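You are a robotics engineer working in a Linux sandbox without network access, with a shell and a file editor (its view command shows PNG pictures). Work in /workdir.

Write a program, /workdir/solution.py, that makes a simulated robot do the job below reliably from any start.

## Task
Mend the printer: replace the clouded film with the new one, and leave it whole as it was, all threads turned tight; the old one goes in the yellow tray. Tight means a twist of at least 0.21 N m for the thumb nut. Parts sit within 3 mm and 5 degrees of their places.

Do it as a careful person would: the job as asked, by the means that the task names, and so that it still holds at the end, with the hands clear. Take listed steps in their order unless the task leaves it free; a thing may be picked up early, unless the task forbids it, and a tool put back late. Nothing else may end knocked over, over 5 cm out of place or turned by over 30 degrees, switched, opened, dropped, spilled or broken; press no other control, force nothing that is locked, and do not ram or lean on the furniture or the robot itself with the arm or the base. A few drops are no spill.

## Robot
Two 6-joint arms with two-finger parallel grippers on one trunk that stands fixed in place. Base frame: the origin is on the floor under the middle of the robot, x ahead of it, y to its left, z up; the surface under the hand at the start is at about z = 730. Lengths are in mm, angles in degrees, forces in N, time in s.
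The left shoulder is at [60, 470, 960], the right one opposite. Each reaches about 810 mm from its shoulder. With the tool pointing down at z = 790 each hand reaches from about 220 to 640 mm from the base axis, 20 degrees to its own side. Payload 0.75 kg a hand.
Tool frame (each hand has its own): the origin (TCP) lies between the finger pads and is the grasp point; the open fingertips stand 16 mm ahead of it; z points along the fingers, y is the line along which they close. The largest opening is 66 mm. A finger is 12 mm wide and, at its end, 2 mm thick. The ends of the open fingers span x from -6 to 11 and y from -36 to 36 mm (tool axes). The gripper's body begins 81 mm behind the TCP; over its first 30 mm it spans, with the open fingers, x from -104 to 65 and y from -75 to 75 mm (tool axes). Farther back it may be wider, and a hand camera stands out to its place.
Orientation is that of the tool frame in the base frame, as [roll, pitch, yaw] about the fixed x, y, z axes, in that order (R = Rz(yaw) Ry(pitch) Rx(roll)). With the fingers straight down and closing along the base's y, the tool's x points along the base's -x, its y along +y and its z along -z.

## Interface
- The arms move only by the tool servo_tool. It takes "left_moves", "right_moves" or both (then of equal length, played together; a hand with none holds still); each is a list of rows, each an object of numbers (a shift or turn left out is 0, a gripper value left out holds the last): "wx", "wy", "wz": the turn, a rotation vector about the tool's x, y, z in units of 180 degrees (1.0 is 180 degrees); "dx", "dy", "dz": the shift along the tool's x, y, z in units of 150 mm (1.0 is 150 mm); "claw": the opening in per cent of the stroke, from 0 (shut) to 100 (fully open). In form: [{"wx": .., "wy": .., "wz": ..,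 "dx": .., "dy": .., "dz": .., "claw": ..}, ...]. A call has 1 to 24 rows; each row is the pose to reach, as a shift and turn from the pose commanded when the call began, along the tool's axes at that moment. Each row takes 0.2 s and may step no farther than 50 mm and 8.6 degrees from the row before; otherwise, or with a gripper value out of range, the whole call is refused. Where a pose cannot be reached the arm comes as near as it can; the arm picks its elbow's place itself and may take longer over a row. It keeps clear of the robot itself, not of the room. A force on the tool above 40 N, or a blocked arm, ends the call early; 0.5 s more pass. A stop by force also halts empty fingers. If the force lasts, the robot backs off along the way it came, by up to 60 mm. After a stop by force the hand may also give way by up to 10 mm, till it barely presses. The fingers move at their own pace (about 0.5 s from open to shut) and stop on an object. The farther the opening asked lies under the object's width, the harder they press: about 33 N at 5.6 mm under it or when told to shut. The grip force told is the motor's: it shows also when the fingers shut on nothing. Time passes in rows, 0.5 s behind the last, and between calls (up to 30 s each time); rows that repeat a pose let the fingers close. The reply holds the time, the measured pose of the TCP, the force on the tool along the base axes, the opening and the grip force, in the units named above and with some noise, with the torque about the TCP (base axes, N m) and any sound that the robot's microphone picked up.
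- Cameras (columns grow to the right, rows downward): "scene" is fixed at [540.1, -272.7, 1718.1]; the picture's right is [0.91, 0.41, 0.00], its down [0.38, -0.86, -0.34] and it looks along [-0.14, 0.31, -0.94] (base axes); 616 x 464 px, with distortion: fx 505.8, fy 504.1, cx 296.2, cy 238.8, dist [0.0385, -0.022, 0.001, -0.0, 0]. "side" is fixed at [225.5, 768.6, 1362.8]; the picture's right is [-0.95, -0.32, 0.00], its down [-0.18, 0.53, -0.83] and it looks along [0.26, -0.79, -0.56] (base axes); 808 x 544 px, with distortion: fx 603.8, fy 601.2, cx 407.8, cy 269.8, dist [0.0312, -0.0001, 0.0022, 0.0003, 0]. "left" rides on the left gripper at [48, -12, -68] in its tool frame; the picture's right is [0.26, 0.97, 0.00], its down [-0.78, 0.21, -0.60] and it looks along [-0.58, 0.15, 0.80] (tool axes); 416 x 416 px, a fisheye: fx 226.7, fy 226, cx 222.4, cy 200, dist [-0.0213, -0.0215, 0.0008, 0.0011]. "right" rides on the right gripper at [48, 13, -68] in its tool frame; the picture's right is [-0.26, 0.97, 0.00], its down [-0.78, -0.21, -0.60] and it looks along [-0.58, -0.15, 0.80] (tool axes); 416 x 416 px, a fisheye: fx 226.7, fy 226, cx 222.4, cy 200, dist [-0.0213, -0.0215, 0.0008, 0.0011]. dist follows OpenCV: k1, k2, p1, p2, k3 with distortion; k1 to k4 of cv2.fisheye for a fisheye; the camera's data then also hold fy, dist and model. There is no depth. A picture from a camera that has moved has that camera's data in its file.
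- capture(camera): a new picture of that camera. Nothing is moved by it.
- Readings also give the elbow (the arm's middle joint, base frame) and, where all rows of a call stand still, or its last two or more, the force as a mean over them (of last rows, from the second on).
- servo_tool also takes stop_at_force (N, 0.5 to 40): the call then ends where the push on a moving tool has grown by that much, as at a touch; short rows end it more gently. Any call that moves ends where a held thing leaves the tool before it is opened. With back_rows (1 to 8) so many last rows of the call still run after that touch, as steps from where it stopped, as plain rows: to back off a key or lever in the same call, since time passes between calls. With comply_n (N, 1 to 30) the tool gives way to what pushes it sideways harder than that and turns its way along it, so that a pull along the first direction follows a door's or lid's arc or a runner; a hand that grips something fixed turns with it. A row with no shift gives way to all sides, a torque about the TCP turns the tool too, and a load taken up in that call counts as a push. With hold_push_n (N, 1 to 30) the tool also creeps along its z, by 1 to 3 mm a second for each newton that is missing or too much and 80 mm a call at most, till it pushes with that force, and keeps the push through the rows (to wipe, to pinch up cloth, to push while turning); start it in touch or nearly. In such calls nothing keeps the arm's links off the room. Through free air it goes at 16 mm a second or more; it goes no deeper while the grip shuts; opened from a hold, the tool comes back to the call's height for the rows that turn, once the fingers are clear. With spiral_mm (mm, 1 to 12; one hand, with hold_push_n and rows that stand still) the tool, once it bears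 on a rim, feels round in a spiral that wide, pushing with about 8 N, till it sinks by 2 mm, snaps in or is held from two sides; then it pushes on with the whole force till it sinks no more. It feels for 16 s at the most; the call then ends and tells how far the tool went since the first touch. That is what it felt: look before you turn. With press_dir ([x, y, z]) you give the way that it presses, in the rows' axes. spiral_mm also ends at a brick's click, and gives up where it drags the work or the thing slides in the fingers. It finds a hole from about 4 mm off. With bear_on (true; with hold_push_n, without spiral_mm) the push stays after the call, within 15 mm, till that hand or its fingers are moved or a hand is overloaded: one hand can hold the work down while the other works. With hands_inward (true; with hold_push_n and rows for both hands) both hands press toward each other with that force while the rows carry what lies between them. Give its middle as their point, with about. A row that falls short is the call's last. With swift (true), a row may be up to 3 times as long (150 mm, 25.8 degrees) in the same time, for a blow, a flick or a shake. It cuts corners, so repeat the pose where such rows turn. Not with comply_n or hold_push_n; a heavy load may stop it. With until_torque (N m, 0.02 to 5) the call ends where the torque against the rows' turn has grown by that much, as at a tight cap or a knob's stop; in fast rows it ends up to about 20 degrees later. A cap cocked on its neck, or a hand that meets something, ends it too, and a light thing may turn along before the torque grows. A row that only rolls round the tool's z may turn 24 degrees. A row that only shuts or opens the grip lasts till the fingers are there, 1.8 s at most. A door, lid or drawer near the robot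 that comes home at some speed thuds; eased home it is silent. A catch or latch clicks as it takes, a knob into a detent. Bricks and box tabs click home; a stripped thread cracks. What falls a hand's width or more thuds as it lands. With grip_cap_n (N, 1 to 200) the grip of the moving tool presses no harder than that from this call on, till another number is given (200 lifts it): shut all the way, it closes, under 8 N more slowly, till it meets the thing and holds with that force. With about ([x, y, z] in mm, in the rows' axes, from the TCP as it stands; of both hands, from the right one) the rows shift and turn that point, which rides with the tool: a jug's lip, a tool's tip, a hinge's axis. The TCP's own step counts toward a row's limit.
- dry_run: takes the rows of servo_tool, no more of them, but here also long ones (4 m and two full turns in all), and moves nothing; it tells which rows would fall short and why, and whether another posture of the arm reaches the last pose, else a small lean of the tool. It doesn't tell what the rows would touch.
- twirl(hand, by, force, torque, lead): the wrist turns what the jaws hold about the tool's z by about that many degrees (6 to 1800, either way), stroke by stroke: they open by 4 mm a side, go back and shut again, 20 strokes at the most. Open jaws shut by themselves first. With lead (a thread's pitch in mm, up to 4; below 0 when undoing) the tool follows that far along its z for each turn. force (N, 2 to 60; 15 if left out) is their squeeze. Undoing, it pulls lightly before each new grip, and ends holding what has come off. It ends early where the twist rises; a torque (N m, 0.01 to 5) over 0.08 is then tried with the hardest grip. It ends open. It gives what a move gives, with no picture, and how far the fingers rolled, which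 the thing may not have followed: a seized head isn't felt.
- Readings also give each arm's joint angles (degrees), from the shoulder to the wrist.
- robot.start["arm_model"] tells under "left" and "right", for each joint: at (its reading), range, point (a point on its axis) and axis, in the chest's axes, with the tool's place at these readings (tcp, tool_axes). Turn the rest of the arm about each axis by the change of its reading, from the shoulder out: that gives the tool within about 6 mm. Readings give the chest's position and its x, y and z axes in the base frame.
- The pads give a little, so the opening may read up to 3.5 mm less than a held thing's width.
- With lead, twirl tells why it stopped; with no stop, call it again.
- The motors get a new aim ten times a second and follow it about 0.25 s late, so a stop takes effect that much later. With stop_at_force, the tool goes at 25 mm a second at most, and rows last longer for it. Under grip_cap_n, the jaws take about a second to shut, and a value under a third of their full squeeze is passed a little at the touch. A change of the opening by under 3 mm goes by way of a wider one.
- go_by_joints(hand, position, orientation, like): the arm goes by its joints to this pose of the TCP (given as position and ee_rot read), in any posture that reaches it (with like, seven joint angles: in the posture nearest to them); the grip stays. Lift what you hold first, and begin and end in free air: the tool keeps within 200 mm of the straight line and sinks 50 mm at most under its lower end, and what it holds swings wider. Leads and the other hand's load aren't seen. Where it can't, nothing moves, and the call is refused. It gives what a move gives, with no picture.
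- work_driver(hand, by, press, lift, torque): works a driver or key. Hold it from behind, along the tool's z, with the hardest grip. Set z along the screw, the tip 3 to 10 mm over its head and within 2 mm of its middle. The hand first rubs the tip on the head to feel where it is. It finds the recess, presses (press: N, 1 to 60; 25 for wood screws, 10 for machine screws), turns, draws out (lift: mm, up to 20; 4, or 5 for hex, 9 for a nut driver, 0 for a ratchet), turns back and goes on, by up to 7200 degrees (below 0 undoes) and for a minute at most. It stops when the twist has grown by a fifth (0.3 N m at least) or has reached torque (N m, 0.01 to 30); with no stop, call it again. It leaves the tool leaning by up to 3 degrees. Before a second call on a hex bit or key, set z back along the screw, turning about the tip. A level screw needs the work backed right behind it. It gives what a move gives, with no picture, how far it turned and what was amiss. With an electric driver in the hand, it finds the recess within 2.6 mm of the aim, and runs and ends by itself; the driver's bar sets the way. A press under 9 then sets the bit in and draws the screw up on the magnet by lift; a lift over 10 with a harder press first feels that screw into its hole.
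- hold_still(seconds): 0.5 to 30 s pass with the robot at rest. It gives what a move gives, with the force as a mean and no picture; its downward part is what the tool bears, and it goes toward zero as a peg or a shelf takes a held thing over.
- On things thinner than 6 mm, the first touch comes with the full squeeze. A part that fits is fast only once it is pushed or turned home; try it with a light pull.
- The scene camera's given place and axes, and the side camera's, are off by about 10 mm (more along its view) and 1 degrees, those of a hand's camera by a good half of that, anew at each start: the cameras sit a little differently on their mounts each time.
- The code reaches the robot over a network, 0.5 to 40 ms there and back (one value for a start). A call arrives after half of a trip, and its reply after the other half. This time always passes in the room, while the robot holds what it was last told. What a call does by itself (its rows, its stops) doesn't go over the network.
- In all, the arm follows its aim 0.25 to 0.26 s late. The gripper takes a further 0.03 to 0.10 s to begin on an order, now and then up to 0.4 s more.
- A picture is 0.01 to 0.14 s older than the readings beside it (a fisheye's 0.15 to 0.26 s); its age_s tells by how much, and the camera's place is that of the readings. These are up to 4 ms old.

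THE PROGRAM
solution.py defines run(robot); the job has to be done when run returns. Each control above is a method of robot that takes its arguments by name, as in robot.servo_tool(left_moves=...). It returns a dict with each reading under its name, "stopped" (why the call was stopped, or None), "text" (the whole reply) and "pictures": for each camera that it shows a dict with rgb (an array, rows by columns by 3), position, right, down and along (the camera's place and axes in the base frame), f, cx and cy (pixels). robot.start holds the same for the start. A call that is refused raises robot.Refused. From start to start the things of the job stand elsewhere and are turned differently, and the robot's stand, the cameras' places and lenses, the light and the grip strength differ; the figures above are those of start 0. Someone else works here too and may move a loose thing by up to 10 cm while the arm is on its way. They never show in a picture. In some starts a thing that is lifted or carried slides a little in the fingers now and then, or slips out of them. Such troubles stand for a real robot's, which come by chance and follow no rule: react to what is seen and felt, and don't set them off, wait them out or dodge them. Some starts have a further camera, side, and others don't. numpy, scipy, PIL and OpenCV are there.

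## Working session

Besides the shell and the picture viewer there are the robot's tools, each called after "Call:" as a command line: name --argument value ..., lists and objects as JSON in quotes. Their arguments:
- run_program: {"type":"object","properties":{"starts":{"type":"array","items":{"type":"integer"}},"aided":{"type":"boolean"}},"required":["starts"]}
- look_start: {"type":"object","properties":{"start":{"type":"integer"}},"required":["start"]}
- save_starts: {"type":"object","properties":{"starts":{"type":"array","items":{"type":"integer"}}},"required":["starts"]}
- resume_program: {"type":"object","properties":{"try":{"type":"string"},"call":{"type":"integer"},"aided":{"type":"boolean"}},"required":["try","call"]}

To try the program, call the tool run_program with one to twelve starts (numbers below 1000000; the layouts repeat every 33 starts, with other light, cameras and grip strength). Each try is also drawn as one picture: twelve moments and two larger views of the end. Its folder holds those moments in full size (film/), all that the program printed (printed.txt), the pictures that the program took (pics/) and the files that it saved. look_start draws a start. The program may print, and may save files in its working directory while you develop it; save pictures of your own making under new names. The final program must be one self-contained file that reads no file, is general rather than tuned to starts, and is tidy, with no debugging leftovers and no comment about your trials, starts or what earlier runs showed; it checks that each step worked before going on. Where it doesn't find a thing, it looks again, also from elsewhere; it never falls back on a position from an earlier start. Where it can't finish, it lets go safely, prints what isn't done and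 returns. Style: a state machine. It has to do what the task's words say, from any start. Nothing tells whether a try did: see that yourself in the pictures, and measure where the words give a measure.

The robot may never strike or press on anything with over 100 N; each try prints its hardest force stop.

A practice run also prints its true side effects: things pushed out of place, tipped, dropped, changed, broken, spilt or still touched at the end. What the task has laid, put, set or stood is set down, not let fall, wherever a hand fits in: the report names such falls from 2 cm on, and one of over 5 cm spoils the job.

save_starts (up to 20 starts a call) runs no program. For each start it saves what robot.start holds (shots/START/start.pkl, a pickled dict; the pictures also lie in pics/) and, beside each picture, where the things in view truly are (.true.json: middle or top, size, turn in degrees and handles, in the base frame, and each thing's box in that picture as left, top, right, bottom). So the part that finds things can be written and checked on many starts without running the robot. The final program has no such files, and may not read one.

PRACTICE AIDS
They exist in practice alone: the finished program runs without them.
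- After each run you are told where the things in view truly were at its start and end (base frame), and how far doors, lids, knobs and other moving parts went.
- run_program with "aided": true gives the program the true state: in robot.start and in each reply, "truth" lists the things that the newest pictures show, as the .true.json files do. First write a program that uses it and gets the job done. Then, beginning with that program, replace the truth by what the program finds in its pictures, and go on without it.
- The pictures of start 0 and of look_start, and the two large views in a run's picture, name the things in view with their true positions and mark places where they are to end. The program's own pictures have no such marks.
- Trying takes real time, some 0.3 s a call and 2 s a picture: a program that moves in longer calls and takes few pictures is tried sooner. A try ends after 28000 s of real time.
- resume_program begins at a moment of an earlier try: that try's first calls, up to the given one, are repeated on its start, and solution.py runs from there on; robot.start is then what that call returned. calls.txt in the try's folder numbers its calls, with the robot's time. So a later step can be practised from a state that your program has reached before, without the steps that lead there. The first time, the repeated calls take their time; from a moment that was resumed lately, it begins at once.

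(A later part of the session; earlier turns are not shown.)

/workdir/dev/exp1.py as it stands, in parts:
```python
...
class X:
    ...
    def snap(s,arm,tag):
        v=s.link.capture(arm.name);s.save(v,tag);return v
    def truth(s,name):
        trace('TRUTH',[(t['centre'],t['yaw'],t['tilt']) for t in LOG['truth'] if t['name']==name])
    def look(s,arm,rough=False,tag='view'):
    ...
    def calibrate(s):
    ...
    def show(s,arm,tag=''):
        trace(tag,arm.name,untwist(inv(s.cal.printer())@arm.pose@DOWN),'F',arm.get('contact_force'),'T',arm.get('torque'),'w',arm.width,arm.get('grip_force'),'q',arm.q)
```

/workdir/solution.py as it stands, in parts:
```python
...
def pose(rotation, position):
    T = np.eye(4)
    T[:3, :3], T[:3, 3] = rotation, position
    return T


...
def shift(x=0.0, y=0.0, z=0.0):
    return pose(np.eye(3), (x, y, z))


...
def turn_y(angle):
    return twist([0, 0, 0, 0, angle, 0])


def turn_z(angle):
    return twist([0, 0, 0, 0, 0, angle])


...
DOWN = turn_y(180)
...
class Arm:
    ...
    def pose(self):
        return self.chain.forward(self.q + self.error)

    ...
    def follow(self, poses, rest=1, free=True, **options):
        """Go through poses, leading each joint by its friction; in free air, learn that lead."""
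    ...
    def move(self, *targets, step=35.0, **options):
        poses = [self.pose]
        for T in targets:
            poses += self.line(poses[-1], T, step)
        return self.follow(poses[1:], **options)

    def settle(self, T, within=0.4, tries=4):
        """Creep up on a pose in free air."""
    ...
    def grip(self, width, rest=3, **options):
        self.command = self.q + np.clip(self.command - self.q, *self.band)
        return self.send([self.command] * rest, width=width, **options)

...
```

```bash
cd /workdir && tail -12 runs/006_start5/calls.txt | cut -c1-400; cat runs/006_start5/printed.txt | head; ls runs/006_start5/film runs/006_start5/pics; cat dev/mont.py; python3 -c "
import pickle
d=pickle.load(open('shots/5/start.pkl','rb'))
print(d['arm_model']['right'])
print(d['text'])
"; cat shots/5/pics/000_scene.true.json | head -c 4000
```

```text
36 54.5 s servo_tool
37 54.6 s capture
38 56.4 s servo_tool
39 57.4 s servo_tool
40 57.4 s capture
41 99.2 s twirl
42 99.2 s capture
43 125.8 s twirl
44 125.9 s capture
45 127.8 s servo_tool
46 127.8 s capture
47 127.9 s capture
runs/006_start5/film:
00_0s.png
01_5s.png
02_11s.png
03_16s.png
04_22s.png
05_29s.png
06_41s.png
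07_49s.png
08_55s.png
09_99s.png
10_126s.png
11_128s.png

runs/006_start5/pics:
000_left.json
000_left.png
000_right.json
000_right.png
000_scene.json
000_scene.png
000_side.json
000_side.png
003_left.json
003_left.png
006_left.json
006_left.png
011_right.json
011_right.png
013_right.json
013_right.png
017_left.json
017_left.png
020_left.json
020_left.png
022_left.json
022_left.png
026_right.json
026_right.png
029_right.json
029_right.png
031_right.json
031_right.png
035_left.json
035_left.png
038_right.json
038_right.png
046_right.json
046_right.png
049_right.json
049_right.png
052_right.json
052_right.png
055_right.json
055_right.png
057_right.json
057_right.png
058_left.json
058_left.png
import sys,pickle,glob,cv2,numpy as np
# usage: mont.py out scale cols files...
out,sc,cols=sys.argv[1],float(sys.argv[2]),int(sys.argv[3])
ims=[]
for f in sys.argv[4:]:
    im=pickle.load(open(f,'rb'))['pic']['rgb'][...,::-1].copy() if f.endswith('pkl') else cv2.imread(f)
    im=cv2.resize(im,None,fx=sc,fy=sc,interpolation=cv2.INTER_CUBIC if sc>1 else cv2.INTER_AREA)
    cv2.putText(im,f.split('/')[-1],(3,12),0,0.45,(0,255,255),1)
    ims.append(im)
H=max(i.shape[0] for i in ims);W=max(i.shape[1] for i in ims)
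ims=[cv2.copyMakeBorder(i,0,H-i.shape[0],0,W-i.shape[1],0) for i in ims]
while len(ims)%cols: ims.append(ims[0]*0)
cv2.imwrite(out,np.vstack([np.hstack(ims[i:i+cols]) for i in range(0,len(ims),cols)]))
{'at': [52.06, 17.58, 0.0, 79.35, -0.1, 83.64, 51.9], 'range': [[-175.0, 175.0], [-104.0, 70.0], [0.0, 0.0], [2.0, 178.0], [-175.0, 175.0], [-105.0, 126.0], [-175.0, 175.0]], 'point': [[60.0, -470.0, -48.1], [60.0, -470.0, 0.0], [60.0, -470.0, 0.0], [150.6, -353.8, 268.0], [272.7, -197.2, 243.9], [333.7, -118.9, 231.8], [333.2, -119.9, 127.1]], 'axis': [[0.0, 0.0, 1.0], [-0.7886, 0.6149, 0.0], [0.0, 0.0, 0.0], [-0.7886, 0.6149, 0.0], [0.6104, 0.7828, -0.1207], [-0.7887, 0.6147, -0.0017], [-0.0049, -0.009, -0.9999]], 'slides': [False, False, False, False, False, False, False], 'tcp': [332.8, -120.7, 32.1], 'tool_axes': [[-1.0, -0.0021, 0.0041], [-0.0021, 1.0, -0.009], [-0.0041, -0.009, -1.0]]}
time: 0.0
left_position: [375.7, 183.3, 1016.5]
left_ee_rot: [179.5, -0.5, 179.9]
left_contact_force: [-0.1, -0.2, 0.1]
left_torque: [-0.02, -0.01, 0.01]
left_gripper_width: 65.9
left_grip_force: 0.2
left_joint angles: [42.2, 13.9, 0.0, 80.0, 0.0, 86.8, 42.1]
left_elbow: [156.0, 383.0, 1237.2]
right_position: [333.0, -120.5, 992.2]
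right_ee_rot: [-179.5, -0.2, -179.9]
right_contact_force: [0.4, -0.1, -1.1]
right_torque: [-0.02, 0.01, 0.02]
right_gripper_width: 65.9
right_grip_force: 0.1
right_joint angles: [52.1, 17.6, 0.0, 79.4, -0.1, 83.6, 51.9]
right_elbow: [150.9, -354.0, 1228.0]
chest position: [-0.0, 0.1, 960.0]
chest axes: [[1.0, 0.0004, 0.0], [-0.0004, 1.0, 0.0], [0.0, 0.0, 1.0]]
{"time_s": 0.0, "things": [{"name": "new film", "centre": [277.0, -194.0, 740.0], "size": [196.0, 116.0, 20.0], "yaw": -110.0, "tilt": 0, "foot_top_z": [730.0, 750.0], "box": [371, 219, 476, 299]}, {"name": "vat frame", "centre": [383.0, 25.0, 809.0], "size": [196.0, 94.0, 26.0], "yaw": -90.0, "tilt": 0, "foot_top_z": [796.0, 822.0], "box": [275, 164, 374, 221]}, {"name": "thumb nut", "centre": [383.0, 111.0, 832.0], "size": [28.0, 28.0, 20.0], "yaw": -90.0, "tilt": 0, "foot_top_z": [822.0, 842.0], "box": [274, 178, 289, 193]}, {"name": "thumb nut", "centre": [383.0, -61.0, 832.0], "size": [28.0, 28.0, 20.0], "yaw": -90.0, "tilt": 0, "foot_top_z": [822.0, 842.0], "box": [362, 188, 377, 203]}, {"name": "clouded film", "centre": [373.0, 25.0, 800.0], "size": [196.0, 116.0, 20.0], "yaw": -90.0, "tilt": 0, "foot_top_z": [790.0, 810.0], "box": [273, 166, 375, 229]}, {"name": "yellow tray", "top": [355.0, 275.0, 734.0], "size": [148.0, 228.0], "yaw": -90.0}, {"name": "small printer", "centre": [405.0, 25.0, 837.0], "size": [214.0, 190.0, 215.0], "yaw": -90.0, "tilt": 0, "foot_top_z": [730.0, 945.0], "box": [268, 114, 382, 239]}, {"name": "yellow tray", "centre": [355.0, 275.0, 742.0], "size": [160.0, 240.0, 25.0], "yaw": -90.0, "tilt": 0, "foot_top_z": [730.0, 755.0], "box": [157, 146, 247, 259]}, {"name": "vat film leaflet", "centre": [660.0, 206.0, 863.0], "size": [420.0, 193.0, 265.0], "yaw": -101.0, "tilt": 0, "foot_top_z":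 [730.0, 995.0], "box": [142, -1, 370, 131]}]}
```

View /workdir/runs/006_start5/film.png

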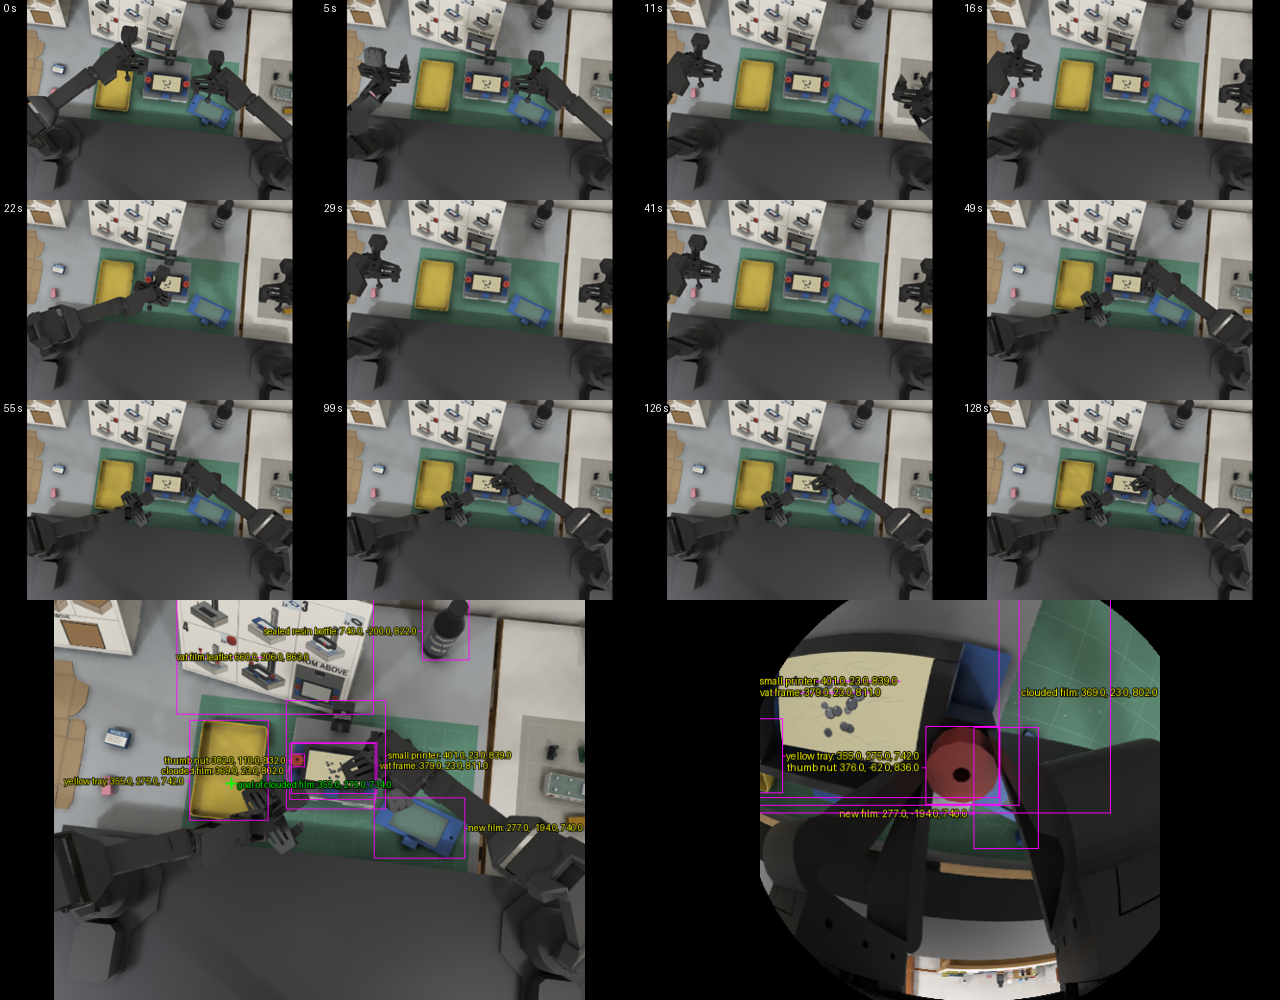

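```bash
cd /workdir && cat > dev/run7.py <<'EOF'

def about(c,angle,rise=0): return shift(c[0],c[1],rise)@turn_z(angle)@shift(-c[0],-c[1])
def run(robot):
    s=X(robot);s.calibrate();a=s.R;P=s.cal.printer
    s.L.move(P()@shift(-120,90,70)@turn_z(-50)@turn_y(-30)@DOWN);s.look(s.L)
    def G(yaw,z=0): return P()@shift(0,-86,32+22+z)@turn_z(yaw)@DOWN@shift(x=-2.5)
    a.move(G(-90,80),G(-90,25),width=45,rest=2);s.look(a)
    a.move(G(-90),step=10);a.settle(G(-90),within=0.8);s.look(a);s.show(a)
    z=0
    for i in range(24):
        a.grip(0,rest=1,grip_cap_n=20);s.show(a,'grip')
        a.follow([G(y,z+(y+90)/360) for y in np.linspace(-90,90,23)[1:]],free=False);z+=.5;s.show(a,'turned')
        z0=a.pose[2,3]
        a.follow([G(90,z+d) for d in (1,2,3)],free=False);s.show(a,'pulled');s.snap(a,'tw');s.truth('thumb nut')
        if a.pose[2,3]-z0>2: break
        a.follow([G(90,z)],free=False)
        a.grip(42,rest=1)
        a.follow([G(y,z) for y in np.linspace(90,-90,9)[1:]],swift=True,rest=2);s.show(a,'back')
        a.settle(G(-90,z),within=1.2,tries=2)
    a.move(shift(z=25)@a.pose,step=8,free=False);s.show(a);s.snap(a,'held');s.snap(s.L,'held');s.truth('thumb nut')
    a.move(shift(y=-40)@a.pose,step=8,free=False,rest=2);s.show(a);s.snap(a,'held');s.snap(s.L,'held');s.truth('thumb nut')
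    pickle.dump(dict(x=s.cal.x,P=s.cal.P,arms=[(b.mount,b.error,b.command,b.band) for b in s.link.arms],z=z),open('state.pkl','wb'))
EOF
cat src/[1-4]*.py dev/exp1.py dev/run7.py > solution.py
```

```text
(no output)
```

Call:
run_program --starts '[5]' --aided true

```text
start 5: the program ran to its end; ended at 244 s after 160 calls; force stops 0; side effects: vat nut is still touched; picture: runs/007_start5/film.png
truly, at the start (base frame, mm): new film middle [277.0, -194.0, 740.0], turned -110.0 degrees; vat frame middle [383.0, 25.0, 809.0], turned -90.0 degrees; thumb nut middle [383.0, 111.0, 832.0], turned -90.0 degrees; thumb nut middle [383.0, -61.0, 832.0], turned -90.0 degrees; clouded film middle [373.0, 25.0, 800.0], turned -90.0 degrees; yellow tray top [355.0, 275.0, 734.0], turned -90.0 degrees; small printer middle [405.0, 25.0, 837.0], turned -90.0 degrees; yellow tray middle [355.0, 275.0, 742.0], turned -90.0 degrees; vat film leaflet middle [660.0, 206.0, 863.0], turned -101.0 degrees
truly, at the end (base frame, mm): new film middle [277.0, -194.0, 740.0], turned -110.0 degrees; vat frame middle [383.0, 25.0, 809.0], turned -90.0 degrees; thumb nut middle [383.0, 111.0, 832.0], turned -90.0 degrees; thumb nut middle [383.0, -96.0, 863.0], turned 72.0 degrees; clouded film middle [373.0, 25.0, 800.0], turned -90.0 degrees; yellow tray top [355.0, 275.0, 734.0], turned -90.0 degrees; small printer middle [405.0, 25.0, 837.0], turned -90.0 degrees; yellow tray middle [355.0, 275.0, 742.0], turned -90.0 degrees; sealed resin bottle middle [740.0, -200.0, 822.0], turned -98.0 degrees; vat film leaflet middle [660.0, 206.0, 863.0], turned -101.0 degrees; towing bollard middle [495.0, -505.0, 743.0], turned -98.0 degrees
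truly, parts that move: brown parts box right side turns from 90 (shut) to 0 (open) degrees: 0 at the start, 0 to 0 on the way, 0 at the end; brown parts box right front ear turns from 90 (shut) to 0 (open) degrees: -0 at the start, -0 to -0 on the way, -0 at the end; brown parts box right back ear turns from 90 (shut) to 0 (open) degrees: 0 at the start, 0 to 0 on the way, 0 at the end; brown parts box right lid wing turns from 90 (shut) to 0 (open) degrees: 0 at the start, 0 to 0 on the way, 0 at the end
```

```bash
cd /workdir && tail -n +14 runs/007_start5/log.txt | cut -c1-230 | head -150
```

```text
[31 50s]    settle [-0.02  0.03  0.66] [0.05 0.19 0.01] [ 0.05  0.13 -0.11 -0.16  0.1   0.11]
[32 50s] look 13 right 0.94 288 [ 0.15  0.15 -0.   -0.12  0.1  -0.08]
[32 50s]  right [ -0.32 -88.59  54.58   0.09   0.2  -89.98] F [1.1, 1.8, 4.5] T [-0.33, 0.12, -0.02] w 44.9 0.1 q [ 52.31  40.05  71.23  -1.5   67.9  144.5 ]
[33 52s] grip right [ -0.07 -88.69  53.24   0.04   0.5  -90.01] F [-0.9, -1.2, 4.3] T [0.05, -0.35, -0.04] w 26.9 19.6 q [ 52.18  40.18  71.26  -1.21  67.75 144.3 ]
[35 58s] turned right [  0.36 -83.49  53.84  -0.09   0.45  90.06] F [10.6, 12.9, -0.2] T [-0.23, 0.01, -0.02] w 26.9 18.9 q [ 52.67  41.38  68.9   -1.71  69.41 -35.1 ]
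[36 60s] pulled right [  0.06 -83.32  53.8   -0.07   0.45  90.09] F [-0.1, 1.0, -8.5] T [0.22, -0.43, 0.0] w 26.9 19.8 q [ 52.71  41.37  68.92  -1.7   69.39 -35.1 ]
[37 60s] TRUTH [([383.0, 111.0, 832.0], -90.0, 0), ([383.0, -61.0, 832.0], 90.0, 0)]
[40 64s] back right [ -0.62 -90.25  47.95  -0.84  -0.12 -89.81] F [12.8, 15.4, -3.9] T [-0.16, 0.18, 0.02] w 42.1 0.0 q [ 52.3   40.89  71.03  -1.7   68.13 144.4 ]
[40 64s]    settle [-0.63 -1.74 -6.55] [ 0.46 -0.61 -0.19] [ 0.06 -0.71 -0.03  0.02 -0.03  0.24]
[41 65s]    settle [0.59 0.28 1.  ] [-0.14  0.16 -0.21] [0.03 0.11 0.01 0.01 0.1  0.24]
[42 66s] grip right [  0.18 -87.69  57.     0.11  -0.01 -90.01] F [9.3, 10.8, 0.2] T [-0.2, 0.42, -0.01] w 26.9 18.7 q [ 52.4   40.07  70.7   -1.7   68.41 144.7 ]
[44 72s] turned right [  0.54 -84.8   57.26  -0.2    0.56  89.62] F [8.6, 9.8, -0.5] T [-0.33, -0.03, -0.1] w 26.9 18.5 q [ 52.6   41.01  68.9   -1.8   69.89 -34.7 ]
[45 74s] pulled right [  0.49 -84.74  57.32  -0.19   0.52  89.63] F [2.1, -0.2, -9.8] T [0.2, -0.34, -0.01] w 26.9 19.0 q [ 52.61  40.98  68.94  -1.8   69.84 -34.7 ]
[46 74s] TRUTH [([383.0, 111.0, 832.0], -90.0, 0), ([383.0, -61.0, 833.0], -91.0, 0)]
[49 78s] back right [ -0.66 -86.1   53.51   0.26   0.13 -89.81] F [14.6, 18.2, -3.8] T [-0.21, 0.29, 0.0] w 42.1 0.0 q [ 52.54  40.39  70.82  -1.59  67.82 144.6 ]
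[49 78s]    settle [-0.64  2.4  -1.49] [-0.08  0.25 -0.19] [-0.19 -0.24  0.15 -0.1   0.34  0.04]
[50 79s]    settle [-1.27 -1.14 -1.03] [ 0.35 -0.34  0.08] [-0.01 -0.08 -0.06 -0.07 -0.34 -0.06]
[52 81s] grip right [  0.28 -86.6   57.38   0.67   0.05 -89.54] F [-3.6, -4.1, -7.5] T [0.3, -0.34, 0.11] w 26.9 18.5 q [ 52.47  39.87  70.99  -1.71  67.81 144.3 ]
[54 88s] turned right [  0.74 -86.06  57.64   0.12   0.54  89.11] F [11.9, 12.6, 0.0] T [-0.35, 0.21, -0.11] w 26.9 18.2 q [ 52.39  40.76  69.28  -1.5   69.7  -34.5 ]
[55 89s] pulled right [  0.54 -86.11  57.76  -0.17   0.36  89.53] F [7.3, 8.6, -5.2] T [-0.3, 0.36, -0.06] w 26.9 18.3 q [ 52.51  40.63  69.5   -1.8   69.49 -34.7 ]
[56 89s] TRUTH [([383.0, 111.0, 832.0], -90.0, 0), ([384.0, -61.0, 833.0], 85.0, 0)]
[59 93s] back right [ -0.19 -88.07  51.51   0.27   0.11 -89.77] F [13.5, 17.8, -3.6] T [-0.3, 0.08, 0.1] w 42.1 0.0 q [ 52.38  40.29  71.42  -1.61  67.32 144.4 ]
[59 93s]    settle [-0.19  0.43 -3.99] [-0.1   0.24 -0.23] [-0.02 -0.18 -0.48 -0.07  0.91  0.24]
[60 94s]    settle [0.8  1.44 0.11] [-0.15  0.29  0.08] [-0.01 -0.1   0.2  -0.07  0.21 -0.06]
[62 96s] grip right [  0.26 -88.56  56.52  -0.07  -0.14 -89.8 ] F [11.8, 13.1, 0.3] T [-0.21, 0.36, 0.02] w 26.9 18.6 q [ 52.37  40.1   70.73  -1.81  68.52 144.5 ]
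[64 102s] turned right [  0.31 -83.9   56.9    0.13  -0.32  89.26] F [13.4, 14.3, 1.5] T [-0.31, 0.32, -0.07] w 26.9 18.8 q [ 52.61  40.56  69.8   -1.6   68.61 -34.4 ]
[65 104s] pulled right [  0.04 -83.94  57.42  -0.34  -0.01  89.97] F [-10.8, -16.8, -10.7] T [0.42, -0.21, 0.01] w 26.9 18.7 q [ 52.78  40.72  69.4   -2.01  69.19 -34.8 ]
[66 104s] TRUTH [([383.0, 111.0, 832.0], -90.0, 0), ([383.0, -61.0, 834.0], -98.0, 0)]
[69 108s] back right [  0.6  -87.02  54.48   0.39   0.03 -90.  ] F [13.2, 17.9, -3.4] T [-0.23, 0.28, -0.04] w 41.7 0.0 q [ 52.41  40.25  70.88  -1.7   67.8  144.7 ]
[69 108s]    settle [ 0.61  1.48 -1.52] [-0.23  0.26  0.  ] [-0.06 -0.18  0.03  0.02  0.5  -0.06]
[70 109s]    settle [-0.09  0.43 -1.29] [ 0.08  0.18 -0.04] [ 0.03 -0.09 -0.1  -0.19  0.28  0.14]
[71 111s] grip right [  0.34 -88.6   55.67   0.25   0.2  -90.02] F [13.9, 18.1, 0.1] T [-0.29, 0.3, 0.06] w 26.9 19.1 q [ 52.26  39.94  71.2   -1.51  67.88 144.5 ]
[73 117s] turned right [  0.35 -83.87  56.36  -0.22  -0.    89.97] F [3.2, 3.7, 0.1] T [0.16, -0.22, 0.0] w 26.5 18.5 q [ 52.72  40.85  69.39  -1.89  69.07 -34.9 ]
[74 118s] pulled right [  0.12 -83.97  56.47  -0.14   0.09  90.02] F [2.5, 1.4, -7.7] T [0.01, -0.33, 0.12] w 26.5 18.4 q [ 52.69  40.84  69.37  -1.8   69.16 -35.  ]
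[75 118s] TRUTH [([383.0, 111.0, 832.0], -90.0, 0), ([383.0, -61.0, 834.0], 81.0, 0)]
[78 123s] back right [  0.6  -87.45  57.7    0.42   0.02 -89.93] F [14.5, 17.9, -3.5] T [-0.19, 0.29, -0.02] w 41.7 0.0 q [ 52.38  39.91  70.85  -1.71  68.14 144.6 ]
[78 123s]    settle [0.61 1.04 1.2 ] [-0.25  0.29 -0.07] [-0.03  0.12  0.02  0.02  0.24  0.04]
[79 124s]    settle [-1.28 -0.99  0.27] [ 0.2  -0.28  0.11] [-0.05  0.1  -0.13  0.02 -0.31 -0.16]
[81 126s] grip right [  0.13 -85.25  58.43   0.57   0.26 -89.68] F [-7.3, -7.0, 3.2] T [0.21, 0.03, -0.05] w 26.5 18.4 q [ 52.5   40.04  70.47  -1.5   68.24 144.4 ]
[83 132s] turned right [  0.45 -87.27  58.92  -0.4    0.57  89.9 ] F [-2.3, -5.0, -6.2] T [0.17, -0.34, -0.07] w 26.1 18.7 q [ 52.51  40.49  69.52  -1.99  69.82 -35.  ]
[84 134s] pulled right [  0.45 -87.18  59.01  -0.4    0.55  90.3 ] F [-3.4, -8.1, -10.0] T [0.09, -0.53, -0.02] w 26.1 18.1 q [ 52.52  40.49  69.51  -1.99  69.81 -35.4 ]
[85 134s] TRUTH [([383.0, 111.0, 832.0], -90.0, 0), ([383.0, -61.0, 835.0], -103.0, 0)]
[88 138s] back right [ -0.38 -84.32  54.92   0.4    0.42 -89.9 ] F [7.3, 8.4, -6.0] T [0.22, -0.26, 0.08] w 42.5 0.0 q [ 52.54  40.49  70.35  -1.32  68.04 144.6 ]
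[88 138s]    settle [-0.35  4.18 -2.08] [ 0.02  0.52 -0.09] [-0.19 -0.5   0.5  -0.36  0.4   0.04]
[89 139s]    settle [-1.2   0.57 -0.83] [0.06 0.48 0.29] [-0.01  0.24 -0.61 -0.37  0.72 -0.16]
[91 142s] grip right [  0.48 -85.21  60.63   0.57   0.16 -89.94] F [-9.7, -10.6, 4.9] T [0.2, -0.27, -0.04] w 26.1 18.2 q [ 52.51  39.93  70.22  -1.6   68.6  144.7 ]
[93 148s] turned right [  0.4  -86.57  60.55  -0.6    0.49  89.88] F [8.6, 9.3, 3.3] T [-0.53, 0.38, -0.08] w 26.1 18.4 q [ 52.64  40.45  69.28  -2.19  70.06 -34.8 ]
[94 149s] pulled right [  0.09 -86.65  60.97  -0.51   0.64  90.04] F [-14.3, -21.9, -15.7] T [0.13, -0.46, 0.03] w 26.1 18.2 q [ 52.62  40.45  69.19  -2.09  70.27 -35.  ]
[95 149s] TRUTH [([383.0, 111.0, 832.0], -90.0, 0), ([383.0, -61.0, 836.0], 74.0, 0)]
[98 154s] back right [  0.22 -84.7   54.37   0.89   0.18 -89.97] F [14.3, 16.6, -4.0] T [-0.04, 0.18, -0.03] w 42.1 0.0 q [ 52.57  40.25  70.89  -1.61  67.32 144.8 ]
[98 154s]    settle [ 0.25  3.79 -3.13] [-0.45  0.68 -0.02] [-0.21 -0.3  -0.08 -0.07  1.2  -0.16]
[99 155s]    settle [ 2.52  2.38 -0.01] [-0.6   0.87 -0.03] [ 0.08  0.05 -0.1  -0.07  1.11  0.14]
[101 157s] grip right [  0.41 -82.13  59.63   1.09   0.32 -89.99] F [-8.2, -11.0, 2.5] T [0.31, -0.1, 0.0] w 26.1 18.4 q [ 52.69  40.15  70.02  -1.5   68.1  144.9 ]
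[103 163s] turned right [  0.33 -89.46  59.49  -0.73   0.56  89.68] F [-0.2, -1.1, -0.7] T [-0.24, -0.02, -0.01] w 26.1 18.6 q [ 52.49  40.1   70.13  -2.3   69.63 -34.7 ]
[104 164s] pulled right [  0.16 -89.51  59.61  -0.66   0.75  89.72] F [-5.0, -9.1, -8.8] T [0.09, -0.43, 0.05] w 26.1 18.4 q [ 52.47  40.18  69.96  -2.21  69.88 -34.8 ]
[105 164s] TRUTH [([383.0, 111.0, 832.0], -90.0, 0), ([383.0, -61.0, 836.0], -110.0, 0)]
[108 169s] back right [ -1.07 -82.61  53.73   0.82   0.59 -89.61] F [8.7, 11.3, -4.4] T [0.04, 0.09, 0.0] w 42.1 0.0 q [ 52.68  40.49  70.59  -1.21  67.4  144.4 ]
[108 169s]    settle [-1.03  5.89 -4.27] [-0.15  0.9  -0.39] [-0.32 -0.58  0.19 -0.47  1.18  0.24]
[109 170s]    settle [ 0.74  2.77 -4.18] [-0.27  0.62 -0.03] [-0.06 -0.39 -0.13 -0.19  1.18  0.04]
[111 172s] grip right [  0.52 -85.57  56.34   0.5    0.36 -90.31] F [7.6, 11.9, 0.5] T [-0.42, 0.22, 0.0] w 26.5 17.7 q [ 52.41  40.23  70.54  -1.4   68.02 144.9 ]
[113 178s] turned right [  0.67 -86.75  56.99  -0.32   0.72  89.95] F [11.3, 13.6, -0.8] T [-0.39, 0.24, -0.08] w 26.5 18.0 q [ 52.5   40.84  69.26  -1.9   69.85 -35.1 ]
[114 180s] pulled right [  0.58 -86.75  56.99  -0.32   0.73  89.86] F [7.3, 6.0, -8.0] T [-0.03, -0.19, 0.02] w 26.5 18.2 q [ 52.5   40.84  69.27  -1.9   69.86 -35.  ]
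[115 180s] TRUTH [([383.0, 111.0, 832.0], -90.0, 0), ([383.0, -61.0, 836.0], 70.0, 0)]
[118 184s] back right [ -0.39 -85.89  58.76   0.88   0.08 -89.93] F [13.8, 17.1, -3.3] T [-0.16, 0.22, -0.02] w 42.5 0.0 q [ 52.58  39.66  71.1   -1.71  67.72 144.8 ]
[118 184s]    settle [-0.38  2.61  0.26] [-0.51  0.61 -0.07] [-0.22  0.22 -0.35  0.03  0.93 -0.16]
[119 185s]    settle [-0.49  3.17  1.49] [-0.28  0.74  0.09] [-0.17  0.2  -0.07 -0.25  0.62 -0.16]
[121 188s] grip right [  0.57 -84.78  60.31   0.63   0.35 -89.35] F [-8.5, -9.4, 3.6] T [0.12, -0.32, -0.01] w 26.5 17.8 q [ 52.46  39.98  70.19  -1.41  68.5  144.  ]
[123 194s] turned right [  0.35 -87.06  60.47  -0.47   0.2   89.9 ] F [10.8, 11.8, 0.6] T [-0.55, 0.2, -0.09] w 26.5 17.9 q [ 52.58  40.16  69.81  -2.11  69.53 -34.9 ]
[124 195s] pulled right [  0.12 -87.16  60.58  -0.39   0.29  89.85] F [-7.5, -12.6, -13.8] T [0.27, -0.35, 0.07] w 26.5 17.4 q [ 52.56  40.16  69.8   -2.02  69.62 -34.9 ]
[125 195s] TRUTH [([383.0, 111.0, 832.0], -90.0, 0), ([383.0, -61.0, 837.0], -111.0, 0)]
[128 200s] back right [ -0.77 -83.26  55.41   0.71   0.68 -89.85] F [11.1, 14.4, -4.9] T [0.02, -0.1, 0.05] w 41.3 0.0 q [ 52.57  40.35  70.5   -1.11  67.72 144.5 ]
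[128 200s]    settle [-0.73  5.24 -3.59] [-0.02  0.89 -0.15] [-0.22 -0.52  0.22 -0.57  1.    0.14]
[129 200s]    settle [-0.88  3.6  -2.37] [-0.21  0.69  0.14] [-0.22 -0.17 -0.18 -0.27  1.02 -0.26]
[131 203s] grip right [  0.31 -85.41  58.1    0.84   0.19 -89.84] F [-9.0, -9.5, -8.5] T [0.28, -0.39, 0.02] w 26.5 19.0 q [ 52.51  39.89  70.8   -1.6   67.81 144.6 ]
[133 209s] turned right [  0.13 -87.21  58.31  -0.27   0.37  89.66] F [8.5, 7.9, 0.6] T [-0.44, 0.15, -0.02] w 26.5 18.8 q [ 52.51  40.37  69.87  -1.9   69.39 -34.8 ]
[134 210s] pulled right [  0.04 -86.74  59.44  -0.1    0.61  89.67] F [-13.1, -20.1, -12.0] T [0.17, -0.42, 0.01] w 26.5 18.6 q [ 52.48  40.49  69.42  -1.71  69.92 -34.9 ]
[135 210s] TRUTH [([383.0, 111.0, 832.0], -90.0, 0), ([383.0, -61.0, 838.0], 70.0, 0)]
[138 215s] back right [ -1.06 -84.1   58.85   0.7    0.39 -89.68] F [14.0, 17.6, -3.9] T [-0.15, 0.19, -0.01] w 42.5 0.0 q [ 52.64  39.95  70.55  -1.39  68.12 144.5 ]
[138 215s]    settle [-1.03  4.4  -0.65] [-0.19  0.7  -0.32] [-0.28 -0.15  0.14 -0.3   0.68  0.14]
[139 216s]    settle [-2.82  1.45 -0.93] [ 0.19  0.19 -0.08] [-0.24  0.08 -0.33 -0.28  0.29 -0.06]
[141 218s] grip right [  0.3  -84.49  61.32   0.8    0.39 -89.61] F [-3.0, -2.7, 5.1] T [-0.15, -0.09, 0.05] w 26.5 18.4 q [ 52.5   39.8   70.31  -1.4   68.41 144.3 ]
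[142 223s] turned right [  0.14 -87.51  61.53  -0.49   0.55  89.47] F [10.0, 10.2, 1.3] T [-0.47, 0.32, -0.07] w 26.5 18.5 q [ 52.56  40.21  69.51  -2.08  70.1  -34.5 ]
[143 225s] pulled right [ -0.09 -87.53  61.65  -0.4    0.62  89.82] F [-9.2, -14.3, -12.1] T [0.17, -0.41, -0.01] w 26.5 18.0 q [ 52.54  40.21  69.48  -1.99  70.18 -34.9 ]
[144 225s] TRUTH [([383.0, 111.0, 832.0], -90.0, 0), ([383.0, -61.0, 838.0], -110.0, 0)]
[147 229s] back right [ -1.5  -83.5   57.47   0.77   0.8  -89.78] F [10.8, 12.1, -4.4] T [-0.03, 0.0, 0.04] w 42.5 0.1 q [ 52.58  40.02  70.7   -1.01  67.79 144.4 ]
[147 229s]    settle [-1.47  5.01 -2.53] [ 0.02  1.   -0.22] [-0.23 -0.26 -0.04 -0.67  1.07  0.24]
[148 230s]    settle [-0.18  4.42 -0.58] [-0.33  0.97  0.  ] [-0.19 -0.04 -0.05 -0.36  1.06 -0.06]
[150 232s] grip right [ -0.1  -84.84  60.85   0.79   0.3  -90.04] F [-2.6, -5.2, -5.4] T [0.3, -0.28, 0.05] w 26.5 19.0 q [ 52.54  39.75  70.51  -1.48  68.29 144.8 ]
[152 238s] turned right [  0.6  -87.08  60.92  -0.66   0.86  89.84] F [5.6, 3.7, -0.1] T [-0.21, 0.29, -0.08] w 26.5 18.7 q [ 52.59  40.61  68.91  -2.2   70.61 -34.8 ]
[153 240s] pulled right [ -0.12 -82.85  65.81  -0.06   0.47  90.23] F [-1.7, -1.4, -4.5] T [-0.34, 0.15, -0.05] w 26.5 18.7 q [ 52.75  40.55  68.02  -1.68  71.13 -35.2 ]
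[154 240s] TRUTH [([383.0, 111.0, 832.0], -90.0, 0), ([383.0, -56.0, 843.0], 71.0, 0)]
[155 242s]  right [ -0.76 -82.68  88.26  -0.01   0.73  90.35] F [1.1, 0.4, -7.5] T [0.22, -0.29, -0.01] w 26.5 18.8 q [ 52.79  39.2   66.02  -1.6   74.72 -35.3 ]
[157 242s] TRUTH [([383.0, 111.0, 832.0], -90.0, 0), ([382.0, -56.0, 865.0], 71.0, 0)]
[158 244s]  right [  -0.3  -122.57   85.96   -0.2     0.97   90.7 ] F [12.7, 16.0, -2.0] T [-0.22, 0.26, -0.08] w 26.5 18.8 q [ 49.98  33.22  77.17  -1.81  69.77 -38.4 ]
[160 244s] TRUTH [([383.0, 111.0, 832.0], -90.0, 0), ([383.0, -96.0, 863.0], 72.0, 1)]
```

```bash
cd /workdir && cat dev/base1.py; tail -40 runs/005_start5/solution.py; ls runs/005_start5 | head -20; python3 dev/mont.py tmp/m.png 1.5 2 $(ls runs/007_start5/snap*.pkl | tail -4)
```

```text
import numpy as np, cv2, pickle, time
from scipy.spatial.transform import Rotation as Rot
def pose(R,p):
    T=np.eye(4);T[:3,:3]=R;T[:3,3]=p;return T
def inv(T): return pose(T[:3,:3].T,-T[:3,:3].T@T[:3,3])
def tw(x): return pose(cv2.Rodrigues(np.radians(np.asarray(x[3:],float)))[0],x[:3])
def untw(T): return np.r_[T[:3,3],Rot.from_matrix(T[:3,:3]).as_rotvec(degrees=True)]
def rz(a): return tw([0,0,0,0,0,a])
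def ry(a): return tw([0,0,0,0,a,0])
def rx(a): return tw([0,0,0,a,0,0])
def tr(*p): return pose(np.eye(3),p)
DOWN=ry(180)
class Rig:
    def __init__(s,robot):
        s.r=robot; s.last=robot.start; s.n=0; s.log=[]
        s.cmd={h:s.pose(h) for h in ('left','right')}
    def pose(s,h): return pose(Rot.from_euler('xyz',s.last[h+'_ee_rot'],degrees=True).as_matrix(),s.last[h+'_position'])
    def read(s): return {k:v for k,v in s.last.items() if k not in('pictures','arm_model','truth')}
    def call(s,name,tag='',**k):
        r=getattr(s.r,name)(**k)
        if 'left_position' in r: s.last=r
        s.log.append((name,tag,dict(s.cmd),s.read()));pickle.dump(s.log,open('log.pkl','wb'))
        return r
    def go(s,h,T,claw=None,step=30,astep=8,hold=2,tag='',**k):
        x=untw(inv(s.cmd[h])@T);n=max(1,int(np.ceil(max(np.linalg.norm(x[:3])/step,np.linalg.norm(x[3:])/astep))));n=min(n,24-hold);rows=[]
        for i in list(range(1,n+1))+[n]*hold:
            row=dict(zip(['dx','dy','dz','wx','wy','wz'],map(float,x*i/n/[150,150,150,180,180,180])))
            if claw is not None: row['claw']=claw
            rows.append(row)
        s.cmd[h]=T
        return s.call('servo_tool',h+tag,**{h+'_moves':rows},**k)
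    def snap(s,cam,tag=''):
        r=s.r.capture(camera=cam)
        pickle.dump({'pic':r['pictures'][cam],'cam':cam,'tag':tag,'read':s.read(),'cmd':dict(s.cmd),'truth':r.get('truth')},open(f'snap{s.n:03d}.pkl','wb'))
        s.n+=1
        return r
    def call(s,name,tag='',**k):
        r=getattr(s.r,name)(**k)
        if 'left_position' in r: s.last=r
        s.log.append((name,tag,dict(s.cmd),s.read()));pickle.dump(s.log,open('log.pkl','wb'))
        return r
    def go(s,h,T,claw=None,step=30,astep=8,hold=2,tag='',**k):
        x=untw(inv(s.cmd[h])@T);n=max(1,int(np.ceil(max(np.linalg.norm(x[:3])/step,np.linalg.norm(x[3:])/astep))));n=min(n,24-hold);rows=[]
        for i in list(range(1,n+1))+[n]*hold:
            row=dict(zip(['dx','dy','dz','wx','wy','wz'],map(float,x*i/n/[150,150,150,180,180,180])))
            if claw is not None: row['claw']=claw
            rows.append(row)
        s.cmd[h]=T
        return s.call('servo_tool',h+tag,**{h+'_moves':rows},**k)
    def snap(s,cam,tag=''):
        r=s.r.capture(camera=cam)
        pickle.dump({'pic':r['pictures'][cam],'cam':cam,'tag':tag,'read':s.read(),'cmd':dict(s.cmd),'truth':r.get('truth')},open(f'snap{s.n:03d}.pkl','wb'))
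        s.n+=1
        return r
def run(robot):
    g=Rig(robot)
    T={t['name']:t for t in robot.start['truth'] if 'centre' in t}
    c=np.array(T['vat frame']['centre']); c[2]=790
    rng=np.random.default_rng(int(abs(c[0]+c[1])))
    g.go('left',tr(330,c[1]+380,1000)@DOWN)
    for h,s in (('right',-1),('left',1)):
        g.go(h,tr(380,c[1]+s*330,1150)@ry(-65)@DOWN)
        for w in (100,75,50,35,20,10):
            g.go(h,g.cmd[h],claw=w,hold=3); g.snap(h,'finger')
        g.go(h,tr(*(c+[-80,s*100,200]))@DOWN,claw=100); g.snap(h,'view')
        views=[([-60,s*30,170],0,0,0),([-70,s*20,80],0,0,0),([-90,0,70],0,-25,0),([-70,s*60,120],-s*30,0,0),([-20,s*120,130],-s*60,0,0),([0,s*160,130],-s*90,0,0),([0,s*190,80],-s*90,-20,0),([0,s*160,160],-s*20,0,0),([0,s*86,100],0,0,0),([0,s*86,100],s*50,0,0),([0,s*86,100],s*100,0,0),([0,s*86,100],s*50,0,0),([0,s*86,100],0,0,0),([0,s*86,75],s*45,0,0),([0,s*86,200],0,0,0),([-20,s*220,160],0,0,0),([-90,s*220,120],-s*30,0,0),([-60,s*60,120],0,0,-s*25),([-60,s*60,120],0,-20,-s*20)]
        for p,yaw,pit,rol in views:
            g.go(h,tr(*(c+p))@rz(yaw)@ry(pit)@rx(rol)@DOWN,hold=4); g.snap(h,'view')
        B=tr(*(c+[-50,s*50,110]))@DOWN
        g.go(h,B)
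        for ax in (2,0,1):
            for d in list(range(0,10,2))+list(range(10,-10,-2))+list(range(-10,1,2)):
                g.go(h,tr(*(np.eye(3)[ax]*d*(1.5 if ax==2 else .6)))@B,tag='sweep',hold=1)
        for i in range(3): g.call('hold_still',h+'hold',seconds=3)
        g.go(h,tr(330,c[1]+s*380,1000)@DOWN)
    print(robot.dry_run(left_moves=[{'dx':0.1},{'dx':-3}])['text'])
calls.txt
film
film.png
log.pkl
pics
printed.txt
snap000.pkl
snap001.pkl
snap002.pkl
snap003.pkl
snap004.pkl
snap005.pkl
snap006.pkl
snap007.pkl
snap008.pkl
snap009.pkl
snap010.pkl
snap011.pkl
snap012.pkl
snap013.pkl
```

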